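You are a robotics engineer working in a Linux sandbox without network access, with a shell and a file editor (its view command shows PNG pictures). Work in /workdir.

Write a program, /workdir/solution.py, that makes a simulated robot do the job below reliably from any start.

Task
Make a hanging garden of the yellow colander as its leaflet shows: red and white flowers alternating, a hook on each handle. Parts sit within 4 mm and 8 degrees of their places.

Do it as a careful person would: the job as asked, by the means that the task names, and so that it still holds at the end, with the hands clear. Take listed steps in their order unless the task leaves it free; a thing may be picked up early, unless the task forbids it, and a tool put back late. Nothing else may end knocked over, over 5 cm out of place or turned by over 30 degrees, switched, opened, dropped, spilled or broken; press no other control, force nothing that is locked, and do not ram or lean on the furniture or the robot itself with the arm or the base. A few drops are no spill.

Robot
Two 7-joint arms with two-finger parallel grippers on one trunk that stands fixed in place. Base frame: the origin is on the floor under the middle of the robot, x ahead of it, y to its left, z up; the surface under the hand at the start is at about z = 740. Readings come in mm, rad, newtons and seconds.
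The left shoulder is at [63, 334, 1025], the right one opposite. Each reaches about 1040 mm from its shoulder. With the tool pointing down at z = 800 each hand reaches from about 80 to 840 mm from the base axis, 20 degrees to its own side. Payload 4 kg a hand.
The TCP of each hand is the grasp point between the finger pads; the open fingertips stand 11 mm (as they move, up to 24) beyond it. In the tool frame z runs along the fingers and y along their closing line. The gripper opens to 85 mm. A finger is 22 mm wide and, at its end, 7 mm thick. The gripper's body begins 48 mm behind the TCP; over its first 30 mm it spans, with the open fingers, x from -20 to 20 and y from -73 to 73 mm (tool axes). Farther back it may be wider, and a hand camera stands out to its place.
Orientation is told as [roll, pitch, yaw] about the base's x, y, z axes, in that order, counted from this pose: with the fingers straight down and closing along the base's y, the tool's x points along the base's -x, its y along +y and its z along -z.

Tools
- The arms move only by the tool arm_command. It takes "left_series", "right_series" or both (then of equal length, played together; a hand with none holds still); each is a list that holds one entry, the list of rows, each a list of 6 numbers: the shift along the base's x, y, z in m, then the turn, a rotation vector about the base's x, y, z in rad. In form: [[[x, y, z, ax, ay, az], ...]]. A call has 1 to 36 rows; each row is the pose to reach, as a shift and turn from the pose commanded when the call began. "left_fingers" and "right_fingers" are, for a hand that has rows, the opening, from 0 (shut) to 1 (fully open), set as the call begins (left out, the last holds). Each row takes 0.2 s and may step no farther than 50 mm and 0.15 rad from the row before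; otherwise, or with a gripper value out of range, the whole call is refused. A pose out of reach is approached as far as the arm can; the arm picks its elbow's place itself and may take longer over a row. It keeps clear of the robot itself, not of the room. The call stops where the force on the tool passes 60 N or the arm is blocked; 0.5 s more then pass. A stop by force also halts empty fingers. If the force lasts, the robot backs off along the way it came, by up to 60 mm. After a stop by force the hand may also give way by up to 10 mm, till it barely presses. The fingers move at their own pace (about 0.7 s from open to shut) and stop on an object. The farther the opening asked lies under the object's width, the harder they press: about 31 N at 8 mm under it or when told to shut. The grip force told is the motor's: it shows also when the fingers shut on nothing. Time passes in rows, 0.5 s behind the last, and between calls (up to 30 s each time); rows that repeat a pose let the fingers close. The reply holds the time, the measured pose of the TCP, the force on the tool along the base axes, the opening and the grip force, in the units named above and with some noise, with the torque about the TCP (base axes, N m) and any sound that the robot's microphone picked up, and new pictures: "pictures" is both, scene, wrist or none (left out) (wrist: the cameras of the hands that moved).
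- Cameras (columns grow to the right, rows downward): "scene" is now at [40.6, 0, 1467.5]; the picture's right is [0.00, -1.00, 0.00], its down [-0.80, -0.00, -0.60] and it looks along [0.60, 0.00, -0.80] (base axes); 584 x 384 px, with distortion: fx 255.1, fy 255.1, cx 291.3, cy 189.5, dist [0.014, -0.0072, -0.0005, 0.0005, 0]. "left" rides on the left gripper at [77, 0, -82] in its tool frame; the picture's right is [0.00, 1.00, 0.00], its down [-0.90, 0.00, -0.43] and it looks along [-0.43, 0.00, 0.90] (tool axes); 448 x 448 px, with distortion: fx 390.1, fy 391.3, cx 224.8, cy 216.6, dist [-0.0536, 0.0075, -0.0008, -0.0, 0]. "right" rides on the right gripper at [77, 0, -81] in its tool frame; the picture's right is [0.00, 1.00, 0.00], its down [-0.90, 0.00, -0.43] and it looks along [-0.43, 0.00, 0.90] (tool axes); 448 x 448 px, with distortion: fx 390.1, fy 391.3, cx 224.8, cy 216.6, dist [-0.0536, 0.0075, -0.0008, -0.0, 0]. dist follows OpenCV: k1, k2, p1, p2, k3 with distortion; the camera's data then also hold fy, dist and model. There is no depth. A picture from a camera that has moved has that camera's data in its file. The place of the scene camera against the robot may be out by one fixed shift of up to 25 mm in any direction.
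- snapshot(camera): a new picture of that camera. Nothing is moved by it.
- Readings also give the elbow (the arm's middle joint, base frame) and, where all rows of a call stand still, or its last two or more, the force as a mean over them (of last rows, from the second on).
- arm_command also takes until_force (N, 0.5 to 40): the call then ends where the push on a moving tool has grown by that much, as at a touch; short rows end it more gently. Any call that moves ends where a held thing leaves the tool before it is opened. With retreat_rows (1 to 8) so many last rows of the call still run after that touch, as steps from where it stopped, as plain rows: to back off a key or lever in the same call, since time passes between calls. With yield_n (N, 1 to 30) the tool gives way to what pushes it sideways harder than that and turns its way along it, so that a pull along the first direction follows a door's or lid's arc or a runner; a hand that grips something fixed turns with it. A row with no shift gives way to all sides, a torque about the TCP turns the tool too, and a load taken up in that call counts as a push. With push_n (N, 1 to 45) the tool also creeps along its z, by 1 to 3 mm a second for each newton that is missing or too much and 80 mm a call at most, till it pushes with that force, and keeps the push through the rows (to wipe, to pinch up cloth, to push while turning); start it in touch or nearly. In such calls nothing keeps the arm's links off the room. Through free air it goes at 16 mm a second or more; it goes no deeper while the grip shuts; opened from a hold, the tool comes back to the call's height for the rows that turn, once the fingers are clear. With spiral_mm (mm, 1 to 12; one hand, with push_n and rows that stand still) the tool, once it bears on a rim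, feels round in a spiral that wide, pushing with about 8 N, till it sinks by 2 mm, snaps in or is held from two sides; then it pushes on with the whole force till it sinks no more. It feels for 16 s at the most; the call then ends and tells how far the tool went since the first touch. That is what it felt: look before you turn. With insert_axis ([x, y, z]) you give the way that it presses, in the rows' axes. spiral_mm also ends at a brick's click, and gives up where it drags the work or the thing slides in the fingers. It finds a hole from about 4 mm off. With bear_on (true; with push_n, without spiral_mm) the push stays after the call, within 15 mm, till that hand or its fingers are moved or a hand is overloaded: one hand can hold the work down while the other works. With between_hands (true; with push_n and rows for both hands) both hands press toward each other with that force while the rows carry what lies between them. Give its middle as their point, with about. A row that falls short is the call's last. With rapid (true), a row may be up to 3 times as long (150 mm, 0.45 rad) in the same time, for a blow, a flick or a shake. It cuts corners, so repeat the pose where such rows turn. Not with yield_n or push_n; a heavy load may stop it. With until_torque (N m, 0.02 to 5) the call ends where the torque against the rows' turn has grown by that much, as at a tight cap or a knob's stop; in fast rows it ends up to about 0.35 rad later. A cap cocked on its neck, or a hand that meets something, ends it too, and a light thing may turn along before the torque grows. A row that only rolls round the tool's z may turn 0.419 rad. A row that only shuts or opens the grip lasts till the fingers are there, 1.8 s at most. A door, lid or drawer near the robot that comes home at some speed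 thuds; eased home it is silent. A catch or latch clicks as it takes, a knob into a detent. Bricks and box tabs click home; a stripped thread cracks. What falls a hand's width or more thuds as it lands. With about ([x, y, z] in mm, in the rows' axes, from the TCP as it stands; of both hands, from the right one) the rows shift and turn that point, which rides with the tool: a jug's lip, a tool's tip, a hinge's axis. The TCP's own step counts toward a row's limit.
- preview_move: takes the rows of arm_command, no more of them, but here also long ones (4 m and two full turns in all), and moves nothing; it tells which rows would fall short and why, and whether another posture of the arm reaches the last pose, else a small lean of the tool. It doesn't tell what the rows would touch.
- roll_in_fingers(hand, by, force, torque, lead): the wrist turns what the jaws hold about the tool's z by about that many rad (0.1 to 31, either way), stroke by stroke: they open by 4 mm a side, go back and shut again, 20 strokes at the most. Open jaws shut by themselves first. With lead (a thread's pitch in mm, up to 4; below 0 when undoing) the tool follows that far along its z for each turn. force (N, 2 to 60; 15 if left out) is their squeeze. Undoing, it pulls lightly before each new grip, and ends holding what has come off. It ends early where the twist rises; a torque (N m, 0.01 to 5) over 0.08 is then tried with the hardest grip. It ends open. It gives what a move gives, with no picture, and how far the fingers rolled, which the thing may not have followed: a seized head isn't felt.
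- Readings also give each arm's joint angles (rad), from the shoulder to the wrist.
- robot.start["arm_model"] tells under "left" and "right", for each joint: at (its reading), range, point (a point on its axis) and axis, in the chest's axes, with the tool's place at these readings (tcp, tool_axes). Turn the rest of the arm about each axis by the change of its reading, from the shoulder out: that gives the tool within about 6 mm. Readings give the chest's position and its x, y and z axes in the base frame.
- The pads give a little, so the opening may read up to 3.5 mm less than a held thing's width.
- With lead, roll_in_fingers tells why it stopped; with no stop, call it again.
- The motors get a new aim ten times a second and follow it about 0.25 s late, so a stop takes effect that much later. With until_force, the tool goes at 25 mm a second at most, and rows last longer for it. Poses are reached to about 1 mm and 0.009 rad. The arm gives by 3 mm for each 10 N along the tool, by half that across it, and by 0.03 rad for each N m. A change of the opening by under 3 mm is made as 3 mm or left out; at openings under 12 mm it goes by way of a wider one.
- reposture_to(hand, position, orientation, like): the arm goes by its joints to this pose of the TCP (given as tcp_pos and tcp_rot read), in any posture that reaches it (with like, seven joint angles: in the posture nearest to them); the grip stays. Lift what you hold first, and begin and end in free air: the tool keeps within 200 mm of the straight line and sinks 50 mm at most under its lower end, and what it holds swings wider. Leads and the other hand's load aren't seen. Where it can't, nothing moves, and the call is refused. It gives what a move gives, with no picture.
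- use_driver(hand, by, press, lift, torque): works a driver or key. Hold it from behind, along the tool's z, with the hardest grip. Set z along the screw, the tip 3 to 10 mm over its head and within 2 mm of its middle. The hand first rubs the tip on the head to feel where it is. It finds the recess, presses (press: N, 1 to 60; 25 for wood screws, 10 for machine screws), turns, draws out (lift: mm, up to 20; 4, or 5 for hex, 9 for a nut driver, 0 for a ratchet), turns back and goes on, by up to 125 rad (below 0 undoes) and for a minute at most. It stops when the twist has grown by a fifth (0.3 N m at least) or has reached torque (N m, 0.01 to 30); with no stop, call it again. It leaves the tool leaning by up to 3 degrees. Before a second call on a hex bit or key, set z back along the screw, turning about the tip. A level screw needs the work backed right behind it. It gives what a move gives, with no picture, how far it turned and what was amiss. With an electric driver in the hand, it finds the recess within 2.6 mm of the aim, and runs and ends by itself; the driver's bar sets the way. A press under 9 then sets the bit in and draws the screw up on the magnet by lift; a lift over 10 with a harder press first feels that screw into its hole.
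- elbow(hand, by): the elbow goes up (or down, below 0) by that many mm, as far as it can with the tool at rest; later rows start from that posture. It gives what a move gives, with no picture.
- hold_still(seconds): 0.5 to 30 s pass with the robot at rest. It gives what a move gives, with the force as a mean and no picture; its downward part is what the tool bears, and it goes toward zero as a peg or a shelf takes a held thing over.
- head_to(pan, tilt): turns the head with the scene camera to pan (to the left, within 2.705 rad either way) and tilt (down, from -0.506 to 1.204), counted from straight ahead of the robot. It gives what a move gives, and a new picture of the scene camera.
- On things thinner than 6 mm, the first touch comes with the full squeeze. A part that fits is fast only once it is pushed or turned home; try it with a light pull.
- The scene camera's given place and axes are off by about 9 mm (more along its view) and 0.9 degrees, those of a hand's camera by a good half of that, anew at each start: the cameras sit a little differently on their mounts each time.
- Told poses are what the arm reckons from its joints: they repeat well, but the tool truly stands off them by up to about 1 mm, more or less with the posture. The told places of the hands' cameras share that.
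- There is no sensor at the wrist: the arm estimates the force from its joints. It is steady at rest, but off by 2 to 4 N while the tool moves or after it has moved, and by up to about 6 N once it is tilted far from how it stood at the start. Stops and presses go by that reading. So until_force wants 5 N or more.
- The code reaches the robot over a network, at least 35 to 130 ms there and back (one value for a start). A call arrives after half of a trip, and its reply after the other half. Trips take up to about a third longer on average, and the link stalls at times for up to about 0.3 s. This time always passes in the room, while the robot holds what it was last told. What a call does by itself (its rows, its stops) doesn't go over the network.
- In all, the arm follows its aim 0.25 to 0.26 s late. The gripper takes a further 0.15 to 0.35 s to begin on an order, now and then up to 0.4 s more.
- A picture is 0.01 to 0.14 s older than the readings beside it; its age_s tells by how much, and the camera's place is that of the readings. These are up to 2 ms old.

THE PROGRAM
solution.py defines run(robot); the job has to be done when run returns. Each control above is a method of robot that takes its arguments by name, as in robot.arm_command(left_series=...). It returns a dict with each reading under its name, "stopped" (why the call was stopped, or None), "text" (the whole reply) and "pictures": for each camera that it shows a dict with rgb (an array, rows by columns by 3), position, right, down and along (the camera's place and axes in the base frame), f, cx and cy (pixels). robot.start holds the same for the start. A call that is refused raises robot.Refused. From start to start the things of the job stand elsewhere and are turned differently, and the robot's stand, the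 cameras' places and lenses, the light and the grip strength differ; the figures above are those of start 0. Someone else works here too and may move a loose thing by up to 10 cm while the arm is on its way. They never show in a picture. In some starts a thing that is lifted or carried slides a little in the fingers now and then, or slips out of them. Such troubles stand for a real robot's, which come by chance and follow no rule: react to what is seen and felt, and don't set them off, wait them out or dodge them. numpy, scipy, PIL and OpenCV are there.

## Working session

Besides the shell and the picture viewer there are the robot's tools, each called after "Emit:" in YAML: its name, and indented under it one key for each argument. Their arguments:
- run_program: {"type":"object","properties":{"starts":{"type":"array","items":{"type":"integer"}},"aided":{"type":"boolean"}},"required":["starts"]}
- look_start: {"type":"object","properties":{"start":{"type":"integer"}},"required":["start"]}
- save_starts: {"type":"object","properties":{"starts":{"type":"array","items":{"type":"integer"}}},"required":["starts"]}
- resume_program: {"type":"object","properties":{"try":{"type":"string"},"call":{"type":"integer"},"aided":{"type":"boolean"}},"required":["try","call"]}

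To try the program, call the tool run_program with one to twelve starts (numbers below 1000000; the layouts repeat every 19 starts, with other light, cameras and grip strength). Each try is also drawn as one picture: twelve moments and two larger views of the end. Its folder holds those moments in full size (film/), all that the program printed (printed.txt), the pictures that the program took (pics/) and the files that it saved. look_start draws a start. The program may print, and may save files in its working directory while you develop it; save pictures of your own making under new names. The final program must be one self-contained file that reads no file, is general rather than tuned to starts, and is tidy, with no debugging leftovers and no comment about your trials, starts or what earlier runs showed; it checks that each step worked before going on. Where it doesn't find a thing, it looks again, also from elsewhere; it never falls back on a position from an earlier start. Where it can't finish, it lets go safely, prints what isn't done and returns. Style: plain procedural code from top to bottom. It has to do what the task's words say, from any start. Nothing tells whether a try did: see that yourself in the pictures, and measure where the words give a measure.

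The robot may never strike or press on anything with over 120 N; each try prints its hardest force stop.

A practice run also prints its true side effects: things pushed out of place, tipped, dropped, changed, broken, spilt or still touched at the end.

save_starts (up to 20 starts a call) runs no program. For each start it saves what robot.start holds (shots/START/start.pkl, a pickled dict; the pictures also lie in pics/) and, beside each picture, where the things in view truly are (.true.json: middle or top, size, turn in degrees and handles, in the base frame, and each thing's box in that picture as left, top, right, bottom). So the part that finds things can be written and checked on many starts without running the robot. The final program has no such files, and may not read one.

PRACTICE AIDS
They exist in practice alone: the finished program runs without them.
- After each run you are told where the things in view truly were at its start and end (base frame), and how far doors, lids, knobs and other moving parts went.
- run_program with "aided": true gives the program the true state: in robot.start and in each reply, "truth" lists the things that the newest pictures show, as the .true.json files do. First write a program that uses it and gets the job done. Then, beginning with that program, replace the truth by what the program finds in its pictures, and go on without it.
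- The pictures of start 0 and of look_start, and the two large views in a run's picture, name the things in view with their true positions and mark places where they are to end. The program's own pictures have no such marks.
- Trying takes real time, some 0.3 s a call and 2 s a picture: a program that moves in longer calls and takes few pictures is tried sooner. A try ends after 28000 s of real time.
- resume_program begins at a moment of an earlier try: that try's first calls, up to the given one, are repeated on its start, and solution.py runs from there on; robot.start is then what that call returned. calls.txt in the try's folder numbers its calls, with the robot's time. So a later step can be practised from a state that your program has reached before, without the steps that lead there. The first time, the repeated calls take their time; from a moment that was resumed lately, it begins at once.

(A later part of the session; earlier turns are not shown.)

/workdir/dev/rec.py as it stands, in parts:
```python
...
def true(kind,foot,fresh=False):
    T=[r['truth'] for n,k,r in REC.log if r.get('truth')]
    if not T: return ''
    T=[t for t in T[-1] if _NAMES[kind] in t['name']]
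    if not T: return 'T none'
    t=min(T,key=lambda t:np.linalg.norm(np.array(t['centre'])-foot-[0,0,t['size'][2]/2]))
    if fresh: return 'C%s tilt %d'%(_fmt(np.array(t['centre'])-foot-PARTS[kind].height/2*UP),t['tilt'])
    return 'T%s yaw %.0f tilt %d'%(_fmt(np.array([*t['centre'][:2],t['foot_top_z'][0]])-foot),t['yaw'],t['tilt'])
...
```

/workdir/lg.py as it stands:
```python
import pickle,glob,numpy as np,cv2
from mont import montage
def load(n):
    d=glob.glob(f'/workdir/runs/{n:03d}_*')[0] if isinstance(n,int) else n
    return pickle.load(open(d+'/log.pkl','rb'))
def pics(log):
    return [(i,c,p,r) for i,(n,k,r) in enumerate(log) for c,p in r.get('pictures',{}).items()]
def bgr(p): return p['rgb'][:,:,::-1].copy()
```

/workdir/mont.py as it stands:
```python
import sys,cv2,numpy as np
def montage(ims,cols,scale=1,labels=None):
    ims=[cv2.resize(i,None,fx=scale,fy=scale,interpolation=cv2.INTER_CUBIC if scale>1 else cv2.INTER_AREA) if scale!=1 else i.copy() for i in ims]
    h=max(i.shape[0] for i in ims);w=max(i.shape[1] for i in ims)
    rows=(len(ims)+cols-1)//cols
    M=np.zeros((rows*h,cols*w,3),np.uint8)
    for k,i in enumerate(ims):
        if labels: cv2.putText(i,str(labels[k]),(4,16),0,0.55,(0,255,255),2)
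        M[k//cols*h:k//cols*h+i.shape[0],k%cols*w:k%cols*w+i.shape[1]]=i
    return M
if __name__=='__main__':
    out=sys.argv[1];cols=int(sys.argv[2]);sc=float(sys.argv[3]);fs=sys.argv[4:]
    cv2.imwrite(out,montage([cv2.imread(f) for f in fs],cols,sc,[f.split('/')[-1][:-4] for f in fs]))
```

View /tmp/all121.png

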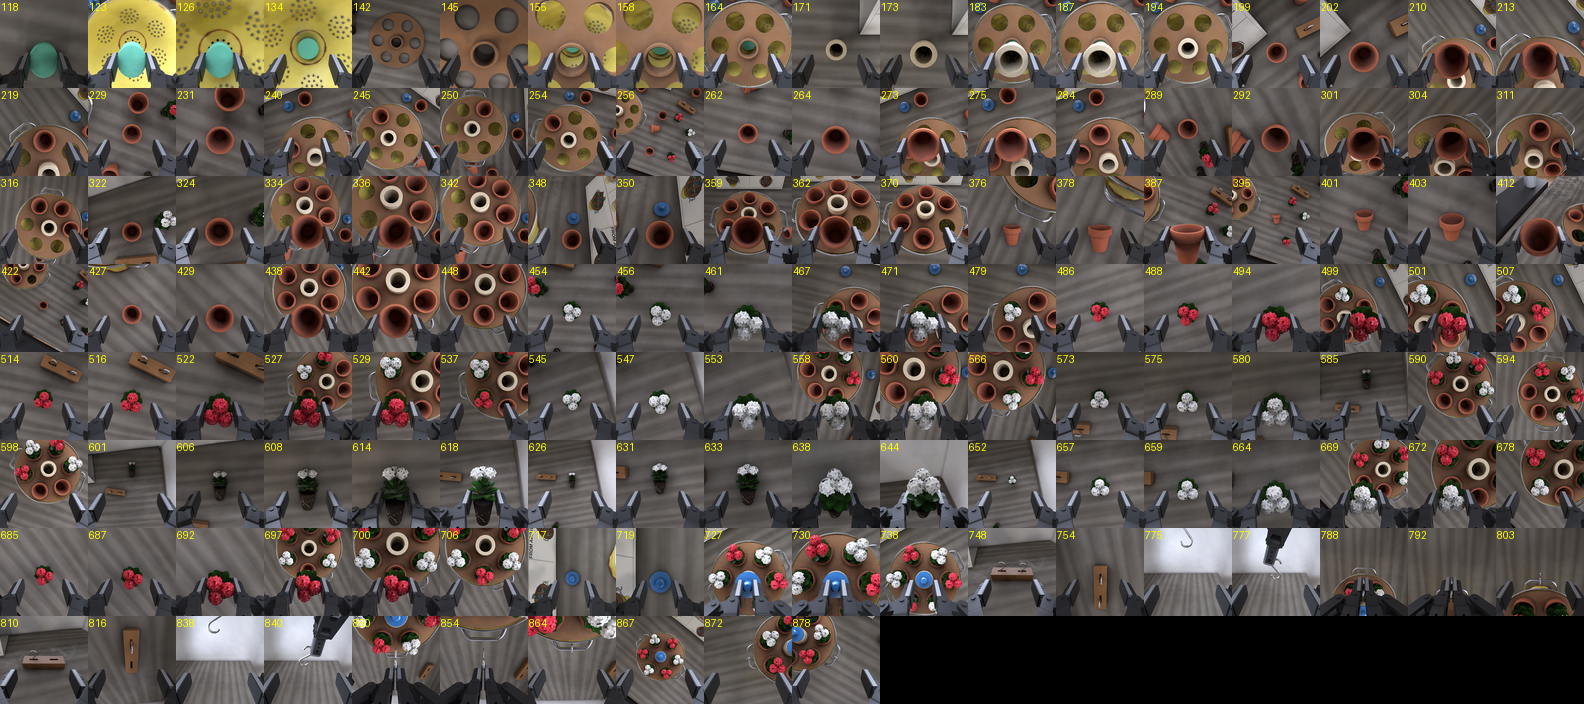

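View /tmp/all129.png

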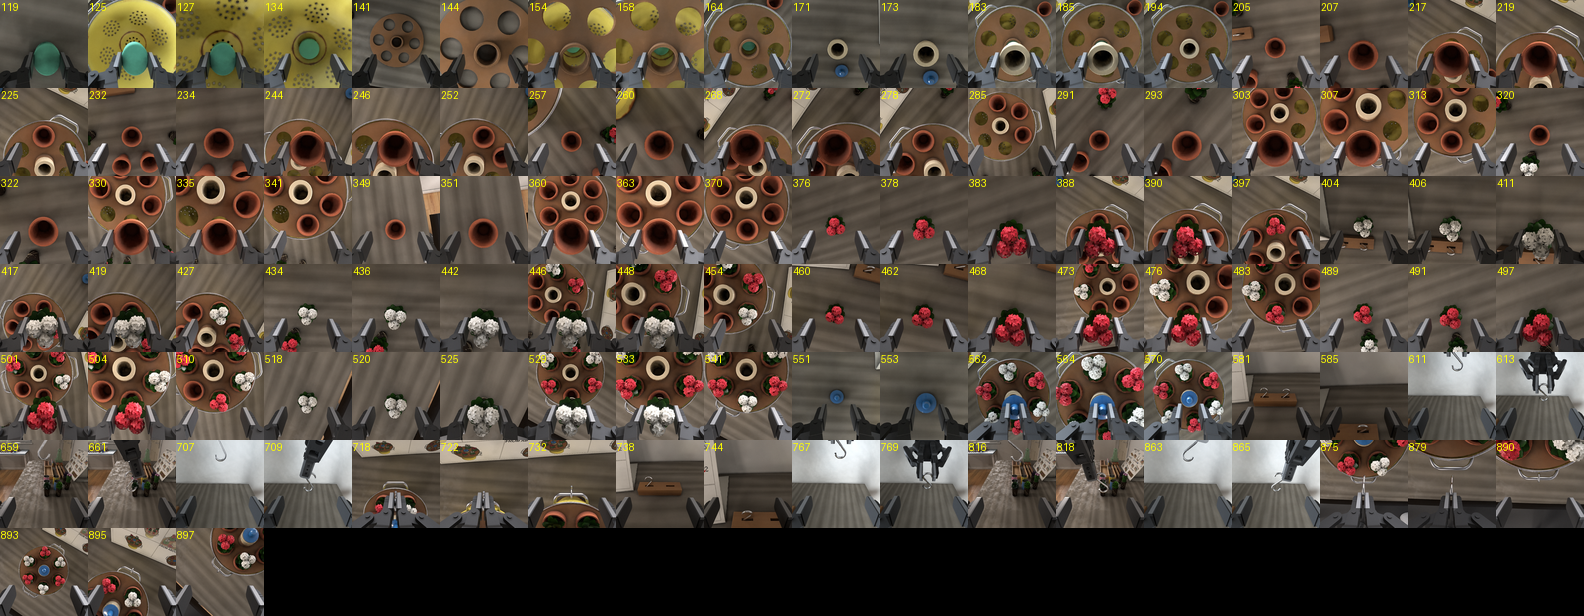

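View /tmp/all127.png

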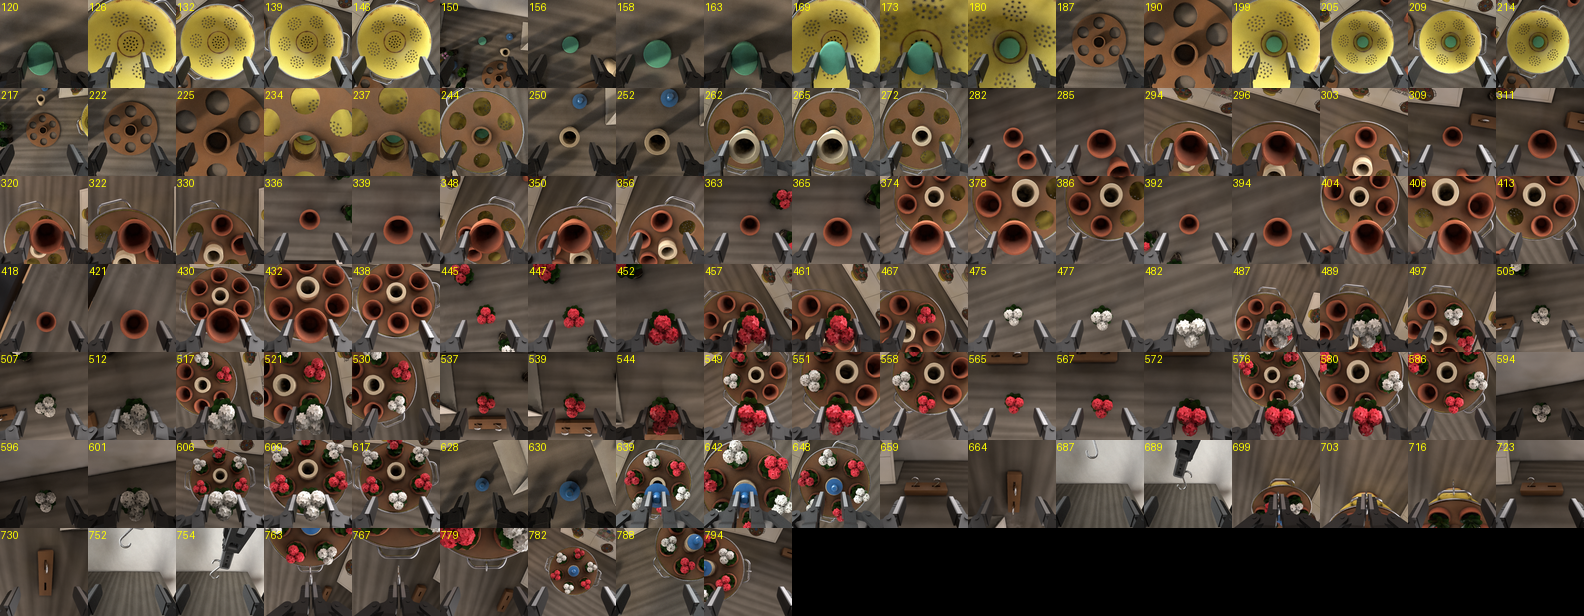

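View /tmp/all131.png

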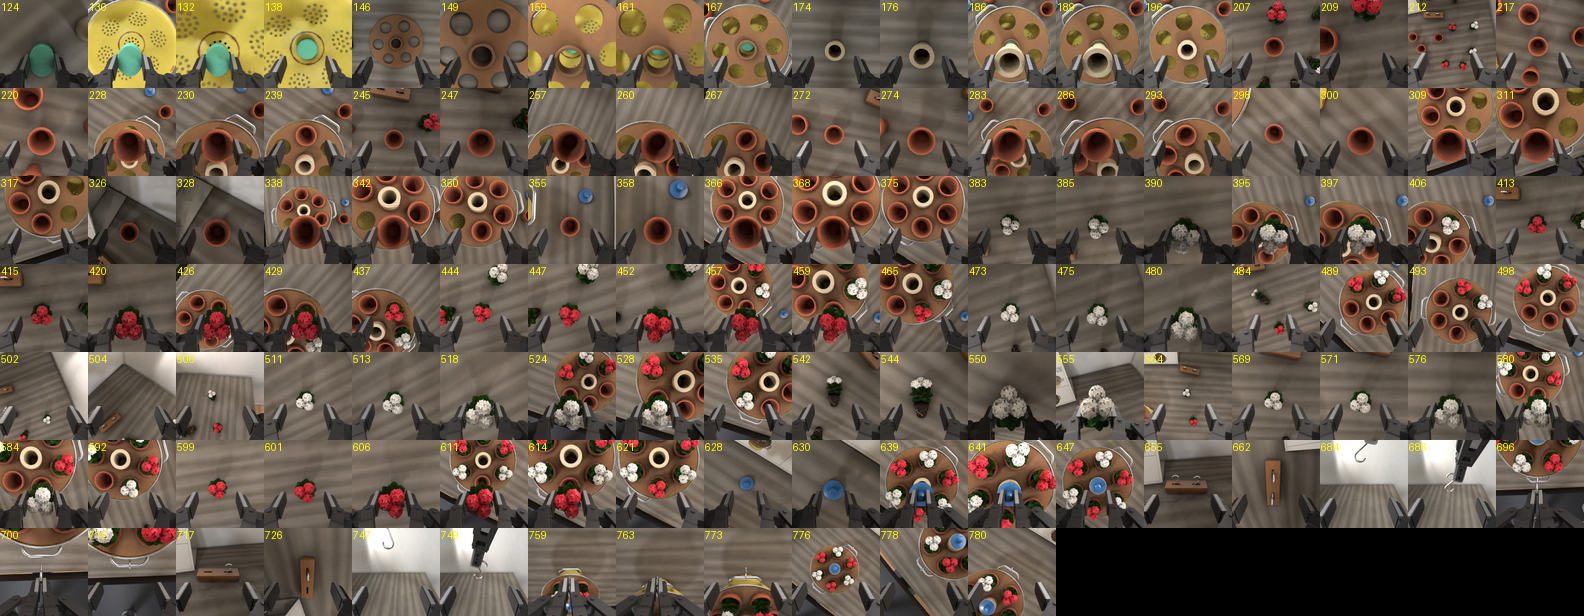

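```bash
cd /workdir && ls; ls runs | tr '\n' ' ' | cut -c1-3000; python - <<'EOF'
import json,glob
f=sorted(glob.glob('shots/95/pics/*scene*.true.json'))[0]
d=json.load(open(f)); print(type(d), list(d)[:10] if isinstance(d,dict) else len(d))
T=d if isinstance(d,list) else d[[k for k in d if isinstance(d[k],list)][0]]
print({k for t in T for k in t}); print(str([t for t in T if 'cork' in t['name']][0])[:600])
EOF
```

```text
__pycache__
ba1.pkl
ba1.py
ba2.pkl
ba2.py
build.sh
bx.sh
cache.pkl
cal.pkl
dev
dev_bak_033
dev_bak_035
dev_bak_045
dev_bak_050
dev_bak_051
dev_bak_061
dev_bak_064
ds.py
ed.py
ends.pkl
exp
fall.py
fallen.pkl
falls.py
final_051.py
final_061.py
final_064.py
geo.py
hk.py
hookworlds.pkl
hs.py
hw.py
ld.py
lf.pkl
lg.py
lint.py
me.py
me2.py
me3.py
mh.py
mkres.py
mkres2.py
mont.py
mp.py
mv.py
old
pics
res.pkl
rs.py
runs
shots
shown.pkl
slots.pkl
solution.py
start0
strays.pkl
sv.py
t1.py
t114.py
t115.py
t2.py
t3.py
t4.py
t5.py
t55.py
t6.py
t7.py
t8.py
t80.py
t9.py
tcal.py
tcal2.py
tcal3.py
tf.py
tf2.py
tfh.py
th.py
tk.py
tk2.py
tplan.py
tr.py
ts.py
ts2.py
ts3.py
tse.py
tsl.py
tsl2.py
tst.py
tst2.py
tu.py
tu2.py
tw.py
v
wall.pkl
world.pkl
002_start1 003_start0 004_start3 005_start0 006_start0 007_start0 008_start0 010_start16 010_start21 011_start100 011_start101 011_start102 011_start103 011_start104 011_start95 011_start96 011_start97 011_start98 011_start99 012_start111 012_start115 013_start105 013_start106 013_start107 013_start108 013_start109 013_start110 013_start112 013_start113 013_start130 013_start134 014_start0 014_start2 015_start1 015_start10 015_start11 015_start12 015_start13 015_start3 015_start4 015_start5 015_start6 015_start7 015_start8 015_start9 016_start6 016_start7 017_start4 017_start6 017_start7 018_start14 018_start17 018_start6 018_start8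 019_start16 020_start0 020_start1 020_start13 020_start15 020_start16 020_start17 020_start18 020_start8 021_start16 022_start16 023_start16 024_start0 025_start16 026_start16 026_start4 027_start16 028_start2 028_start3 028_start4 028_start5 028_start6 028_start7 029_start0 030_start10 030_start11 030_start12 030_start2 030_start3 030_start4 030_start5 030_start9 031_start11 032_start11 033_start19 033_start20 033_start27 033_start32 033_start33 033_start34 033_start35 033_start36 033_start37 034_start40 034_start41 034_start42 034_start43 034_start44 034_start45 034_start46 034_start47 034_start48 034_start73 035_start1 035_start2 035_start3 035_start5 035_start7 035_start9 036_start1 036_start2 036_start3 036_start5 036_start7 036_start9 037_start49 037_start50 037_start51 037_start52 037_start53 037_start55 037_start56 037_start57 037_start58 037_start59 037_start60 037_start61 038_start59 039_start61 040_start42 041_start27 042_start61 043_start61 044_start61 045_start61 046_start62 046_start63 046_start64 046_start65 046_start66 046_start67 046_start68 046_start69 046_start70 046_start71 046_start72 046_start74 047_start61 048_start72 049_start73 050_start65 051_start75 051_start76 051_start77 051_start78 051_start79 051_start80 051_start81 051_start82 051_start83 051_start84 051_start85 051_start86 052_start80 053_start80 054_start80 055_start64 056_start64 057_start80 058_start80 059_start64 060_start64 061_start114 061_start116 061_start117 061_start118 061_start87 061_start88 061_start89 061_start90 061_start91 061_start92 061_start93 061_start94 062_start114 063_start114 064_start119 064_start120 064_start121 064_start122 064_start123 064_start124 064_start125 064_start126 064_start127 064_start128 064_start129 064_start131 Traceback (most recent call last):
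  File "<stdin>", line 2, in <module>
IndexError: list index out of range
```

View /workdir/start0/pics/000_scene.png

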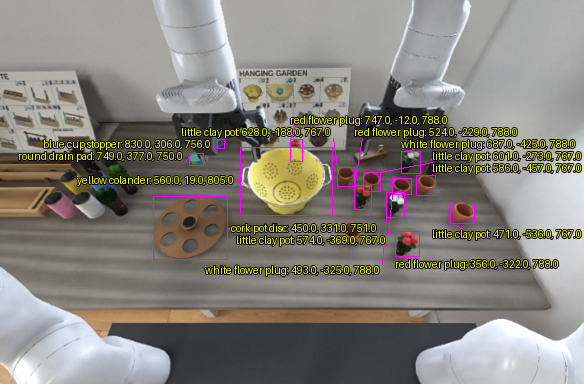

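```bash
cd /workdir && cat > acc.py <<'EOF'
import sys,glob,pickle,numpy as np,os
from lg import *
def final(d):
    L=load(d); best=None
    for n,k,r in L:
        T=r.get('truth')
        if T and any('colander' in t['name'] for t in T):
            c=[t for t in T if 'colander' in t['name']][0]
            n_in=sum(np.hypot(*(np.array(t['centre'][:2])-c['centre'][:2]))<100 and t['centre'][2]>800 for t in T)
            if best is None or n_in>=best[0]: best=(n_in,T,c)
    return best
for d in sys.argv[1:]:
    if not os.path.exists(d+'/log.pkl'): continue
    b=final(d)
    if not b or b[0]<10: continue
    n,T,c=b; C=complex(*c['centre'][:2]); r=np.exp(1j*np.radians(c['yaw']))
    P=lambda s:[complex(*t['centre'][:2]) for t in T if s in t['name'] and abs(complex(*t['centre'][:2])-C)<100]
    disc=[t for t in T if 'cork' in t['name']][0]; D=complex(*disc['centre'][:2]); sk=(disc['yaw']-c['yaw']+30)%60-30
    H=C+77.5*r*np.exp(1j*np.radians(30+60*np.arange(6))); HD=D+77.5*np.exp(1j*np.radians(disc['yaw']+30+60*np.arange(6)))
    e=lambda ps,H:max([np.abs(np.array(H)-p).min() for p in ps],default=0)
    print(d[5:],n,'disc %.1f %.1f skew %.1f tilt %.1f'%((D-C).real,(D-C).imag,sk,disc['tilt']),'| pot/disc %.1f flower/pot %.1f'%(e(P('little'),HD),e(P('flower'),P('little'))),'| vs colander: pot %.1f flower %.1f cup %.1f stopper %.1f'%(e(P('little'),H),e(P('flower'),H),e(P('watering'),[C]),e(P('stopper'),[C])))
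EOF
python acc.py runs/02[89]* runs/03[0-7]* runs/046* 2>&1 | tail -60
```

```text
028_start2 15 disc 1.0 -1.0 skew 0.0 tilt 0.0 | pot/disc 1.9 flower/pot 1.4 | vs colander: pot 2.2 flower 2.8 cup 1.0 stopper 1.0
028_start3 14 disc 1.0 1.0 skew 0.0 tilt 0.0 | pot/disc 2.0 flower/pot 77.9 | vs colander: pot 2.1 flower 2.1 cup 1.4 stopper 1.0
028_start6 14 disc 1.0 1.0 skew 1.0 tilt 0.0 | pot/disc 2.9 flower/pot 76.1 | vs colander: pot 4.7 flower 4.9 cup 2.0 stopper 2.2
028_start7 15 disc -1.0 1.0 skew 0.0 tilt 0.0 | pot/disc 2.6 flower/pot 1.0 | vs colander: pot 2.4 flower 2.4 cup 0.0 stopper 0.0
029_start0 15 disc -2.0 0.0 skew 1.0 tilt 0.0 | pot/disc 1.7 flower/pot 77.8 | vs colander: pot 4.0 flower 2.9 cup 1.4 stopper 2.0
030_start10 15 disc 1.0 -1.0 skew 0.0 tilt 0.0 | pot/disc 1.2 flower/pot 76.2 | vs colander: pot 2.6 flower 3.2 cup 1.4 stopper 2.2
030_start11 11 disc 1.0 1.0 skew 1.0 tilt 0.0 | pot/disc 2.1 flower/pot 77.0 | vs colander: pot 1.8 flower 1.6 cup 0.0 stopper 0.0
030_start12 15 disc 1.0 0.0 skew 0.0 tilt 0.0 | pot/disc 1.5 flower/pot 78.0 | vs colander: pot 2.4 flower 2.3 cup 1.4 stopper 2.2
030_start2 15 disc 1.0 -2.0 skew 0.0 tilt 0.0 | pot/disc 2.3 flower/pot 77.1 | vs colander: pot 1.4 flower 1.4 cup 1.4 stopper 1.0
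030_start3 15 disc 1.0 1.0 skew 0.0 tilt 0.0 | pot/disc 1.1 flower/pot 76.7 | vs colander: pot 2.1 flower 2.5 cup 1.0 stopper 2.0
030_start4 15 disc 0.0 -1.0 skew 0.0 tilt 0.0 | pot/disc 1.9 flower/pot 1.4 | vs colander: pot 1.8 flower 1.0 cup 0.0 stopper 0.0
030_start5 15 disc 0.0 1.0 skew 0.0 tilt 0.0 | pot/disc 2.7 flower/pot 1.0 | vs colander: pot 2.2 flower 2.3 cup 1.0 stopper 1.0
030_start9 15 disc 0.0 -1.0 skew 1.0 tilt 0.0 | pot/disc 1.6 flower/pot 2.0 | vs colander: pot 3.0 flower 4.4 cup 1.0 stopper 1.4
031_start11 11 disc 1.0 1.0 skew 1.0 tilt 0.0 | pot/disc 2.1 flower/pot 77.0 | vs colander: pot 1.8 flower 1.6 cup 0.0 stopper 0.0
032_start11 13 disc 1.0 1.0 skew 1.0 tilt 0.0 | pot/disc 2.1 flower/pot 1.4 | vs colander: pot 1.8 flower 2.8 cup 0.0 stopper 0.0
033_start19 15 disc 1.0 -1.0 skew 1.0 tilt 0.0 | pot/disc 2.2 flower/pot 78.2 | vs colander: pot 2.9 flower 2.7 cup 1.0 stopper 1.0
033_start20 15 disc 1.0 -1.0 skew 0.0 tilt 0.0 | pot/disc 2.5 flower/pot 1.0 | vs colander: pot 3.3 flower 4.2 cup 2.2 stopper 0.0
033_start27 14 disc -1.0 -1.0 skew 0.0 tilt 0.0 | pot/disc 2.2 flower/pot 76.7 | vs colander: pot 3.6 flower 4.3 cup 1.4 stopper 97.7
033_start32 15 disc 0.0 0.0 skew 0.0 tilt 0.0 | pot/disc 1.6 flower/pot 1.4 | vs colander: pot 1.6 flower 2.0 cup 0.0 stopper 0.0
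033_start33 15 disc 0.0 0.0 skew 0.0 tilt 0.0 | pot/disc 2.5 flower/pot 1.4 | vs colander: pot 2.5 flower 3.0 cup 1.4 stopper 2.0
033_start34 15 disc 0.0 -1.0 skew 0.0 tilt 0.0 | pot/disc 2.0 flower/pot 77.0 | vs colander: pot 2.6 flower 2.6 cup 1.0 stopper 2.2
033_start35 16 disc 0.0 0.0 skew 1.0 tilt 0.0 | pot/disc 1.9 flower/pot 1.4 | vs colander: pot 1.9 flower 2.1 cup 1.0 stopper 0.0
033_start37 15 disc 0.0 -1.0 skew 1.0 tilt 0.0 | pot/disc 1.0 flower/pot 1.4 | vs colander: pot 3.0 flower 3.8 cup 1.4 stopper 2.8
035_start7 13 disc 0.0 0.0 skew 0.0 tilt 0.0 | pot/disc 1.8 flower/pot 1.0 | vs colander: pot 1.8 flower 1.8 cup 1.0 stopper 0.0
036_start1 14 disc 1.0 -1.0 skew 0.0 tilt 0.0 | pot/disc 2.3 flower/pot 14.0 | vs colander: pot 2.1 flower 14.4 cup 3.2 stopper 0.0
036_start2 13 disc 0.0 -1.0 skew -1.0 tilt 0.0 | pot/disc 1.4 flower/pot 20.8 | vs colander: pot 2.3 flower 19.6 cup 1.0 stopper 0.0
```

```bash
cd /workdir && sed -n 1,200p dev/b_camera.py | grep -v '#DEV'; cat runs/064_start121/pics/867_*.json | head -c 900
```

```text
# ---------------------------------------------------------------- cameras

def camera_of(picture, mount):
    """A picture with its camera's place, corrected by the measured error of the mount."""
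    axes = Rotation.from_matrix(np.array([picture["right"], picture["down"], picture["along"]]).T).as_matrix()
    lens = np.array([[picture["f"], 0, picture["cx"]], [0, picture["fy"], picture["cy"]], [0, 0, 1.0]])
    return SimpleNamespace(at=picture["position"] + axes @ mount[:3], lens=lens, picture=picture,
                           axes=axes @ Rotation.from_rotvec(mount[3:]).as_matrix(),
                           dist=np.array(picture["dist"], float), rgb=picture["rgb"])


def snapshot(hand):
    return develop(rig.robot.snapshot(camera=hand)["pictures"][hand], hand)


def develop(picture, hand):
    """A hand camera's picture with its brightness, its tint against the table's grey, and its edges."""
    cam = camera_of(picture, rig.mount[hand])
    cam.hand = hand
    smooth = cv2.GaussianBlur(cam.rgb.astype(np.float32), (0, 0), 1.0) + 8
    cam.bright = smooth.mean(2)
    cam.tint = (np.log(smooth[..., [0, 2]] / smooth[..., [1]]) - rig.grey[hand]).astype(np.float32)
    dx, dy = (cv2.Sobel(np.sqrt(smooth), -1, *order) * 100 for order in ((1, 0), (0, 1)))
    on_edge = cv2.Canny(dx.astype(np.int16), dy.astype(np.int16), 110, 170, L2gradient=True) > 0
    doubled = on_edge * np.minimum(np.hypot(dx, dy).max(2) / 300, 1) * np.exp(1j * np.angle(((dx + 1j * dy) ** 2).sum(2)))
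    cam.edges = np.dstack([doubled.real, doubled.imag]).astype(np.float32)
    return cam


def project(cam, points):
    local = (np.asarray(points, float) - cam.at) @ cam.axes
    x, y = np.moveaxis(np.clip(local[..., :2] / np.maximum(local[..., 2:], 1.0), -1.6, 1.6), -1, 0)
    k1, k2, p1, p2, k3 = cam.dist
    r2 = x * x + y * y
    gain = 1 + r2 * (k1 + r2 * (k2 + r2 * k3))
    bent = np.stack([x * gain + 2 * p1 * x * y + p2 * (r2 + 2 * x * x),
                     y * gain + 2 * p2 * x * y + p1 * (r2 + 2 * y * y)], -1)
    return bent * np.diag(cam.lens)[:2] + cam.lens[:2, 2]


def unproject(cam, pixels, height):
    """Where the rays of pixels reach a height."""
    flat = cv2.undistortPoints(np.asarray(pixels, float).reshape(-1, 1, 2), cam.lens, cam.dist).reshape(-1, 2)
    rays = np.c_[flat, np.ones(len(flat))] @ cam.axes.T
    return cam.at + rays * ((height - cam.at[2]) / np.minimum(rays[:, 2], -0.05))[:, None]


def sample(image, pixels):
    count = pixels.size // 2
    grid = np.resize(pixels.astype(np.float32), (count // 1024 + 1, 1024, 2))
    values = cv2.remap(image.astype(np.float32), grid, None, cv2.INTER_LINEAR, borderMode=cv2.BORDER_CONSTANT)
    return values.reshape(grid.size // 2, -1)[:count].reshape(pixels.shape[:-1] + image.shape[2:])


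def blobs(mask, least=1):
    """Masks of the connected parts of a mask, the largest first."""
    count, labels, stats, _ = cv2.connectedComponentsWithStats(mask.astype(np.uint8))
    order = sorted(range(1, count), key=lambda i: -stats[i, 4])
    return [labels == i for i in order if stats[i, 4] >= least]


def middle_of(mask):
    return np.argwhere(mask).mean(0)[::-1]


def ring(radius, height, centre=(0.0, 0.0), count=24):
    angles = np.arange(count) * 2 * np.pi / count
    return np.c_[centre[0] + radius * np.cos(angles), centre[1] + radius * np.sin(angles), np.full(count, height)]


def lines(corners, count=12):
    return np.array([np.linspace(a, b, count + 2)[1:-1] for a, b in zip(corners, corners[1:])])


def lattice(*ranges):
    return np.stack(np.meshgrid(*ranges, indexing="ij"), -1).reshape(-1, len(ranges))


def posed(curves, places, turns):
    """Copies of some curves at several places, each turned by its rotation vector."""
    turned = curves.reshape(-1, 3) @ Rotation.from_rotvec(turns).as_matrix().transpose(0, 2, 1)
    return (turned + places[:, None]).reshape((-1,) + curves.shape)


def agreement(cam, curves, slack):
    """For each set of curves, the share that runs along edges of the picture, give or take some mm."""
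    pixels = project(cam, curves)
    blur = max(0.8, slack * cam.lens[0, 0] / np.linalg.norm(curves.reshape(-1, 3).mean(0) - cam.at))
    field = cv2.GaussianBlur(cam.edges, (0, 0), blur) * blur * 2.3
    field /= np.maximum(1, np.linalg.norm(field, axis=2, keepdims=True))
    dx, dy = np.moveaxis(np.gradient(pixels, axis=-2), -1, 0)
    seen = sample(field, pixels)
    return ((seen[..., 0] * (dy * dy - dx * dx) - seen[..., 1] * 2 * dx * dy) / (dx * dx + dy * dy + 1e-9)).mean((-1, -2))


def mark_wires(cam, behind=None):
    """Mark what differs from a picture of the background, or else from its own surroundings."""
    behind = cv2.medianBlur(cam.rgb, 23) if behind is None else behind.rgb
    change = np.log((cv2.GaussianBlur(cam.rgb, (0, 0), 0.8) + 30.0) / (cv2.GaussianBlur(behind, (0, 0), 0.8) + 30.0))
    cam.wires = np.clip(np.linalg.norm(change - np.median(change, (0, 1)), axis=2) / 0.19 - 0.3, 0, 1).astype(np.float32)
    return cam


def wire_agreement(cam, curves, slack):
    """For each set of curves, how well they follow a marked wire that is free on both its sides."""
    scale = cam.lens[0, 0] / np.linalg.norm(curves.reshape(-1, 3).mean(0) - cam.at)
    field, pixels = cv2.GaussianBlur(cam.wires, (0, 0), max(slack, 0.7) * scale), project(cam, curves)
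    across = np.gradient(pixels, axis=-2)[..., ::-1] * (1, -1)
    across *= (3.4 + slack) * scale / (np.linalg.norm(across, axis=-1, keepdims=True) + 1e-9)
    return (sample(field, pixels) - (sample(field, pixels + across) + sample(field, pixels - across)) / 2).mean((-1, -2))


def fit_edges(cams, curves_at, start, steps, slack, measure=agreement):
    """Search ever finer grids of parameters for the curves that lie best on the pictures' edges."""
    best, offsets = np.array(start, float), lattice(*[np.arange(-2, 3)] * len(start)) * steps
    while True:
        scores = np.mean([measure(cam, curves_at(best + offsets), max(slack, 0.45)) for cam in cams], 0)
        best = best + offsets[scores.argmax()]
        if slack < 0.15:
            return best, scores.max()
        offsets, slack = offsets * 0.55, slack * 0.55


def fit_pose(cam, curves, place, axes, pivot, freedoms, slack, measure=agreement):
    """Fit a thing's pose by steps along some freedoms, each a shift and a turn about a pivot."""
    def poses_at(steps):
        motion = steps @ np.array(freedoms)
        turns = Rotation.from_rotvec(motion[:, 3:])
        return pivot + turns.apply(place - pivot) + motion[:, :3], (turns * Rotation.from_matrix(axes)).as_rotvec()

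    steps, score = fit_edges([cam], lambda p: posed(curves, *poses_at(p)), np.zeros(len(freedoms)), 1, slack, measure)
    places, turns = poses_at(steps[None])
    return places[0], Rotation.from_rotvec(turns[0]).as_matrix(), score


def shift(vector):
    return np.append(vector, np.zeros(3))


def twist(vector):
    return np.append(np.zeros(3), vector)
{"position": [548.2, 56.3, 1239.8], "right": [0.6212, -0.7837, -0.0037], "down": [-0.7836, -0.6212, 0.0087], "along": [-0.0091, -0.0026, -1.0], "f": 390.1, "cx": 224.8, "cy": 216.6, "fy": 391.3, "dist": [-0.0536, 0.0075, -0.0008, -0.0, 0], "model": "radial", "age_s": 0.025}
```

```bash
cd /workdir && grep -v '#DEV' dev/c_colander.py; sed -n 1,62p dev/d_parts.py; cat dev/z_run.py | grep -v '#DEV'
```

```text
# ---------------------------------------------------------------- the colander, and the hand cameras' mounts

RIM = np.vstack([ring(121.2, 130.8, count=96), ring(118.1, 129.3, count=96)]).reshape(8, 24, 3)


def drain_holes():
    """The holes of the colander, with x along its handles and z from the table."""
    half = [(72.2, 6.5, 51.4), (75.3, 17.6, 55.7), (81.8, 6.4, 60.5), (81.7, 23.9, 63.8), (88.3, 12.7, 68.8),
            (89.9, 23.9, 74.0), (95.3, 6.4, 77.8), (97.3, 17.6, 83.5), (101.6, 6.5, 89.3)]
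    cluster = np.array([(89.2, 0.0, 68.8)] + [(x, side * y, z) for x, y, z in half for side in (1, -1)])
    bottom = ([np.zeros(3)] + [12.8 * level(k * np.pi / 3) for k in range(6)]
              + [25.3 * level(0.2596 + k * np.pi / 6) for k in range(12)])
    return np.vstack([np.array(bottom) + 29.6 * UP] + [cluster @ turn(0.1526 + k * np.pi / 3).T for k in range(6)])


def dark_dots(cam):
    bright = cv2.GaussianBlur(cam.rgb[..., :2].astype(np.float32).mean(2), (0, 0), 0.8)
    around = cv2.morphologyEx(bright, cv2.MORPH_CLOSE, cv2.getStructuringElement(cv2.MORPH_ELLIPSE, (19, 19)))
    depth = (around - bright) / np.maximum(around, 50)
    count, labels, stats, _ = cv2.connectedComponentsWithStats(((depth > 0.18) & (around > 70)).astype(np.uint8))
    dots = [i for i in range(1, count) if 4 <= stats[i, 4] <= 220 and max(stats[i, 2:4]) <= 18
            and stats[i, 4] > 0.45 * stats[i, 2] * stats[i, 3]]
    return np.array(ndimage.center_of_mass(np.clip(depth - 0.12, 0, 0.25), labels, dots)).reshape(-1, 2)[:, ::-1]


def vote_for_colander(cam, dots, holes, heights):
    """The place and yaw at which most drain holes fall on dark dots."""
    best, cell = (0, None), 2.5
    for foot in rig.table + np.array(heights):
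        seen = np.array([unproject(cam, dots, foot + z)[:, :2] for z in holes[:, 2]])
        for yaw in np.arange(0, np.pi / 3, 0.03):
            origins = (seen - (holes @ turn(yaw).T)[:, None, :2]).reshape(-1, 2)
            corner = np.median(seen[0], axis=0) - 40 * cell
            cells = np.clip((origins - corner) // cell, -4, 83).astype(int) + 4
            votes = np.bincount(cells @ [88, 1], minlength=88 * 88).reshape(88, 88)[1:-1, 1:-1]
            votes = cv2.GaussianBlur(votes.astype(np.float32), (0, 0), 0.8)
            if votes.max() > best[0]:
                peak = corner + (np.array(np.unravel_index(votes.argmax(), votes.shape)) - 2.5) * cell
                best = (votes.max(), np.array([*peak, foot, 0.0, 0.0, yaw]))
    return best[1]


def spot_colander():
    """Rough place of the largest yellow thing in the head camera."""
    for pan, tilt in ((0.0, 0.95), (0.4, 0.85), (-0.4, 0.85)):
        cam = camera_of(rig.robot.head_to(pan=pan, tilt=tilt)["pictures"]["scene"], np.zeros(6))
        red, green, blue = np.moveaxis(cam.rgb.astype(float), -1, 0)
        yellow = (green > 1.35 * blue + 12) & (green > 0.78 * red) & (red > 0.85 * green)
        for blob in blobs(yellow, least=800)[:1]:
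            return unproject(cam, [middle_of(blob)], rig.table + 105)[0] - 105 * UP
    raise RuntimeError("the colander was not found")


def match_holes(cam, dots, pose):
    """Pair drain holes with dark dots, from a rough pose of the colander on."""
    def pixels_at(p):
        return project(cam, drain_holes() @ Rotation.from_euler("xyz", p[3:]).as_matrix().T + p[:3])

    for limit in (7.0, 4.0, 2.5, 1.5):
        gaps, closest = cKDTree(dots).query(pixels_at(pose))
        good = gaps < limit
        if good.sum() >= 8:
            pose = least_squares(lambda p: (pixels_at(p)[good] - dots[closest[good]]).ravel(), pose,
                                 loss="soft_l1", x_scale="jac").x
    return drain_holes()[good], dots[closest[good]], pose


def fit_drain_holes(cams, mount, known=None):
    """The colander's place and yaw from its holes, or None. With no pose known, the camera's mount is fitted too."""
    free, pairs, start = known is None, [], None
    for cam in cams:
        dots = dark_dots(cam)
        if len(dots) < (50 if free else 10):
            continue
        pose = vote_for_colander(cam, dots, drain_holes(), np.arange(-24, 25, 8) if free else [0])
        pose[5] = pose[5] if start is None else start[3] + wrap(pose[5] - start[3], np.pi / 3)
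        holes, seen, fitted = max((match_holes(cam, dots, rough) for rough in ([pose] if free else [known, pose])),
                                  key=lambda match: len(match[0]))
        if len(holes) >= max(50 if free else 10, 0.4 * len(dots)):
            pairs.append((cam.picture, holes, seen))
            start = (pose if free else fitted)[[0, 1, 2, 5]] if start is None else start
    if len(pairs) < (4 if free else 1):
        return None

    def misses(p):
        """The misses in pixels, and the errors of the mount and of the arm's pose in each picture by their usual sizes."""
        errors = p[4:].reshape(-1, 6)
        mounts = errors[0] + errors[1:] if free else [mount]
        return np.concatenate([(project(camera_of(picture, error), points @ turn(p[3]).T + p[:3]) - dots).ravel()
                               for (picture, points, dots), error in zip(pairs, mounts)]
                              + [np.ravel(errors[:1] * np.repeat([0.04, 30], 3)),
                                 np.ravel(errors[1:] * np.repeat([0.4, 150], 3)), [0 if free else 2 * (p[2] - rig.table)]])

    fit = least_squares(misses, np.append(start, np.zeros(6 * (len(pairs) + 1) * free)), x_scale="jac")
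    return (fit.x[:3], fit.x[3], fit.x[4:10]) if fit.fun.std() < 1.5 and np.abs(fit.x[10:]).max(initial=0) < 4 else None


def calibrate(hand):
    """Measure a hand camera's mount and grey on the colander. Returns the colander's place, yaw and pictures."""
    for _ in range(4):
        park("left")
        park("right")
        middle = spot_colander() + 30 * UP
        side = np.sign(SHOULDER[hand][1])
        cams = [view(hand, middle, distance, side * spin, lean) for distance, spin, lean in
                ((400, 0, 0.44), (290, -1.4, 0.44), (270, -0.5, 0.05), (290, 0, 0.8), (270, 0.6, 0.1), (290, 1.5, 0.44))]
        fit = fit_drain_holes(cams, np.zeros(6))
        if fit:
            colours = np.vstack([cam.rgb[:290:4, ::4].reshape(-1, 3) for cam in cams]) + 8.0
            tints = np.log(colours[:, [0, 2]] / colours[:, [1]])
            rig.grey[hand] = np.median(tints[(np.abs(tints).max(1) < 0.35) & (colours.max(1) < 230)], 0)
            rig.mount[hand] = fit[2]
            return fit[0], fit[1], [develop(cam.picture, hand) for cam in cams]
    raise RuntimeError("the colander could not be measured")


def handle_edges():
    """Both edges of the bar and the legs of each handle, as seen from above."""
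    curves = []
    for leg in ([(140.4, 24), (139, 29.5), (135.5, 34), (130, 38), (124, 40.3), (119, 41.7)],
                [(132.8, 23), (132, 25.5), (130.2, 28), (126.5, 31.3), (123, 33.3), (120, 34.7)]):
        bend = np.c_[lines(np.array(leg), 5).reshape(-1, 2)[:24], np.full(24, 126.0)]
        curves += [bend, bend * (1, -1, 1), lines(bend[:1] * [(1, 1, 1), (1, -1, 1)], 24)[0]]
    return np.vstack([curves, curves @ turn(np.pi).T])


def measure_colander():
    """Calibrate both hands, and find the table's height and the colander with its handles."""
    first = calibrate("right")[0]
    place, yaw, cams = calibrate("left")
    rig.table = (first[2] + place[2]) / 2
    poses = np.array([(*place[:2], yaw + k * np.pi / 3) for k in range(3)])
    scores = sum(agreement(cam, standing(handle_edges(), poses, rig.table), 1.5) for cam in cams)
    job.at, job.yaw = np.array([*place[:2], rig.table]), poses[scores.argmax(), 2]


# ---------------------------------------------------------------- the parts, and finding them

def rectangle(half_length, half_width, height, middle=0.0):
    return lines(np.array([(middle + x * half_length, y * half_width, height)
                           for x, y in ((1, 1), (-1, 1), (-1, -1), (1, -1), (1, 1))]), 24)


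def thrice(points):
    return np.array([points @ turn(k * 2 * np.pi / 3).T for k in range(3)])


# Seen from above, a part has an outline of edges and a face of its tint, maybe beside darker spots.
# It is gripped at the height "grip" with the fingertips no lower than "low"; "jaws" are its width,
# the opening to come with and the opening to ask for. Its foot ends "seat" over the table.
HOLES = np.array([77.5 * level(np.pi / 6 + k * np.pi / 3) for k in range(6)])
FLOWER = dict(radius=25, height=96, period=2 * np.pi / 3, least=0.4, grip=70, low=55, jaws=(46, 64, 44), seat=94,
              outline=thrice(ring(12.1, 87, (11.7, 0), 42)[np.r_[-12:12]]),
              face=thrice(ring(6, 90, (12, 0), 8)).reshape(-1, 3),
              profile=[(13, 0), (19.5, 46), (23.5, 52), (23.5, 70), (20, 96)])
PLAIN = dict(period=0.0, dark=None, fallen=None, profile=None)
NEEDED = {"pad": 1, "disc": 1, "cup": 1, "pot": 6, "red": 3, "white": 3, "stopper": 1, "block": 1}
PARTS = {kind: SimpleNamespace(**dict(PLAIN, part=kind, **fields)) for kind, fields in {
    "pad": dict(radius=27, height=20, outline=np.array([ring(27, 20)]), least=0.45, face=ring(17, 20),
                tint=(-0.61, -0.10), spread=(0.3, 0.22), grip=13, low=5, jaws=(54, 72, 41), seat=32,
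                profile=[(27, 0), (27, 20)]),
    "disc": dict(radius=115, height=22, period=np.pi / 3, least=0.4,
                 outline=np.array([ring(114.7, 6.5), ring(26, 22), ring(20.7, 22)] + [ring(24.5, 6.5, at) for at in HOLES]),
                 face=np.vstack([ring(42, 6.5, count=12), ring(108, 6.5, count=12)]), tint=(0.25, -0.24),
                 spread=(0.13, 0.13), grip=18, low=9, jaws=(52, 72, 44), seat=124),
    "cup": dict(radius=25, height=80, outline=np.array([ring(25, 80), ring(15.8, 80)]), least=0.52, face=ring(20.3, 80),
                dark=ring(9, 80, count=8), tint=(0.03, -0.08), spread=(0.1, 0.14), grip=73, low=63, jaws=(50, 68, 41),
                seat=84, profile=[(19.5, 0), (19.5, 62), (25, 63), (25, 80)]),
    "pot": dict(radius=28, height=54, outline=np.array([ring(28.2, 54), ring(23.7, 54)]), least=0.45, face=ring(25, 54),
                tint=(0.5, -0.18), spread=(0.17, 0.14), grip=51, low=41, jaws=(55, 72, 46), seat=90,
                profile=[(17, 0), (23.5, 38), (28, 39), (28, 54)]),
    "red": dict(FLOWER, tint=(1.15, 0.26), spread=(0.45, 0.3)),
    "white": dict(FLOWER, tint=(-0.03, 0.04), spread=(0.14, 0.16), dark=thrice(ring(2, 74, (-20, 0), 3)).reshape(-1, 3)),
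    "stopper": dict(radius=24, height=33, outline=np.array([ring(23.3, 11), ring(7.8, 33)]), least=0.38, face=ring(15, 11),
                    tint=(-0.47, 0.42), spread=(0.3, 0.22), grip=25, low=14, jaws=(16, 40, 8), seat=155,
                    profile=[(15, 0), (23.3, 9), (22, 12), (8, 13), (8, 33)]),
    "block": dict(radius=67, height=57, period=np.pi, least=0.38, face=lattice(np.linspace(-55, 55, 8), [-11, 11], [24]),
                  outline=np.vstack([rectangle(65, 18, 24)] + [rectangle(13, 2.7, 24, slot)[::2] for slot in (32.5, -32.5)]),
                  tint=(0.3, -0.3), spread=(0.19, 0.25)),
}.items()}


def flanks(*corners):
    """Both flanks of a round part between pairs of (radius, height) corners."""
    return np.array([lines(np.array([(0, side * r, z) for r, z in pair]), 24)[0] for pair in corners for side in (1, -1)])


def arch(radius, height):
    return ring(radius, height, count=48)[None, 12:36]


def body_of(kind):
    """Points spread evenly over the side of a round part that stands at the origin."""
    radii, heights = np.transpose(PARTS[kind].profile)
    levels = np.linspace(0, heights[-1], int(heights[-1]) // 3 + 1)
    return np.vstack([ring(np.interp(z, heights, radii), z, count=17) for z in levels])


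# ---------------------------------------------------------------- the job

def inspect():
    """Look the garden over, and put right what is no longer in its place."""
    cam = refind_colander("right")
    for kind, hole in [step for step in job.done if step[0] in ("red", "white", "stopper")]:
        thing = check_seat(kind, hole, cam)
        if thing is None or thing.error > 2:
            job.done.remove((kind, hole))
            put_in(kind, hole, view_seat(kind, hole, "right"))
    for side in (0, 1):
        if not hook_hangs(side):
            job.hung.remove(side)
            hang_hook(side)


def build_garden():
    measure_colander()
    take_stock()
    holes = sorted(range(6), key=lambda hole: -apart(seat_of("pot", hole), SHOULDER["right"]))
    for kind in ("pad", "disc", "cup"):
        put_in(kind)
    for hole in holes:
        put_in("pot", hole)
    for hole in holes:
        put_in(("red", "white")[hole % 2], hole)
    put_in("stopper")
    for side in (0, 1):
        hang_hook(side)
    inspect()


def run(robot):
    rig.robot, rig.reading, rig.out = robot, robot.start, {"left", "right"}
    rig.table, rig.wall = 740.0, UNSEEN_WALL
    rig.ranges = {hand: np.array(robot.start["arm_model"][hand]["range"]) for hand in SHOULDER}
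    rig.mount = {hand: np.zeros(6) for hand in SHOULDER}
    rig.grey = {hand: np.zeros(2) for hand in SHOULDER}
    job.loose, job.done, job.hung, job.failures, job.swept = [], [], [], [], []
    job.skew, job.load, job.block = 0.0, None, None
    try:
        build_garden()
    except Exception as trouble:
        print("Stopped:", trouble)
        if job.load:
            with suppress(RuntimeError, robot.Refused):
                lay_down(np.clip(tool_pose(job.load.hand)[2], 0.0, 0.9), 100)
    park("left")
    park("right")
    placed = [kind for kind, _ in job.done] + ["hook"] * len(job.hung)
    lacking = ["%d %s" % (count - placed.count(kind), kind) for kind, count in dict(NEEDED, block=0, hook=2).items()
               if placed.count(kind) < count]
    print("Not in place: " + ", ".join(lacking) if lacking else "The hanging garden is finished.")
```

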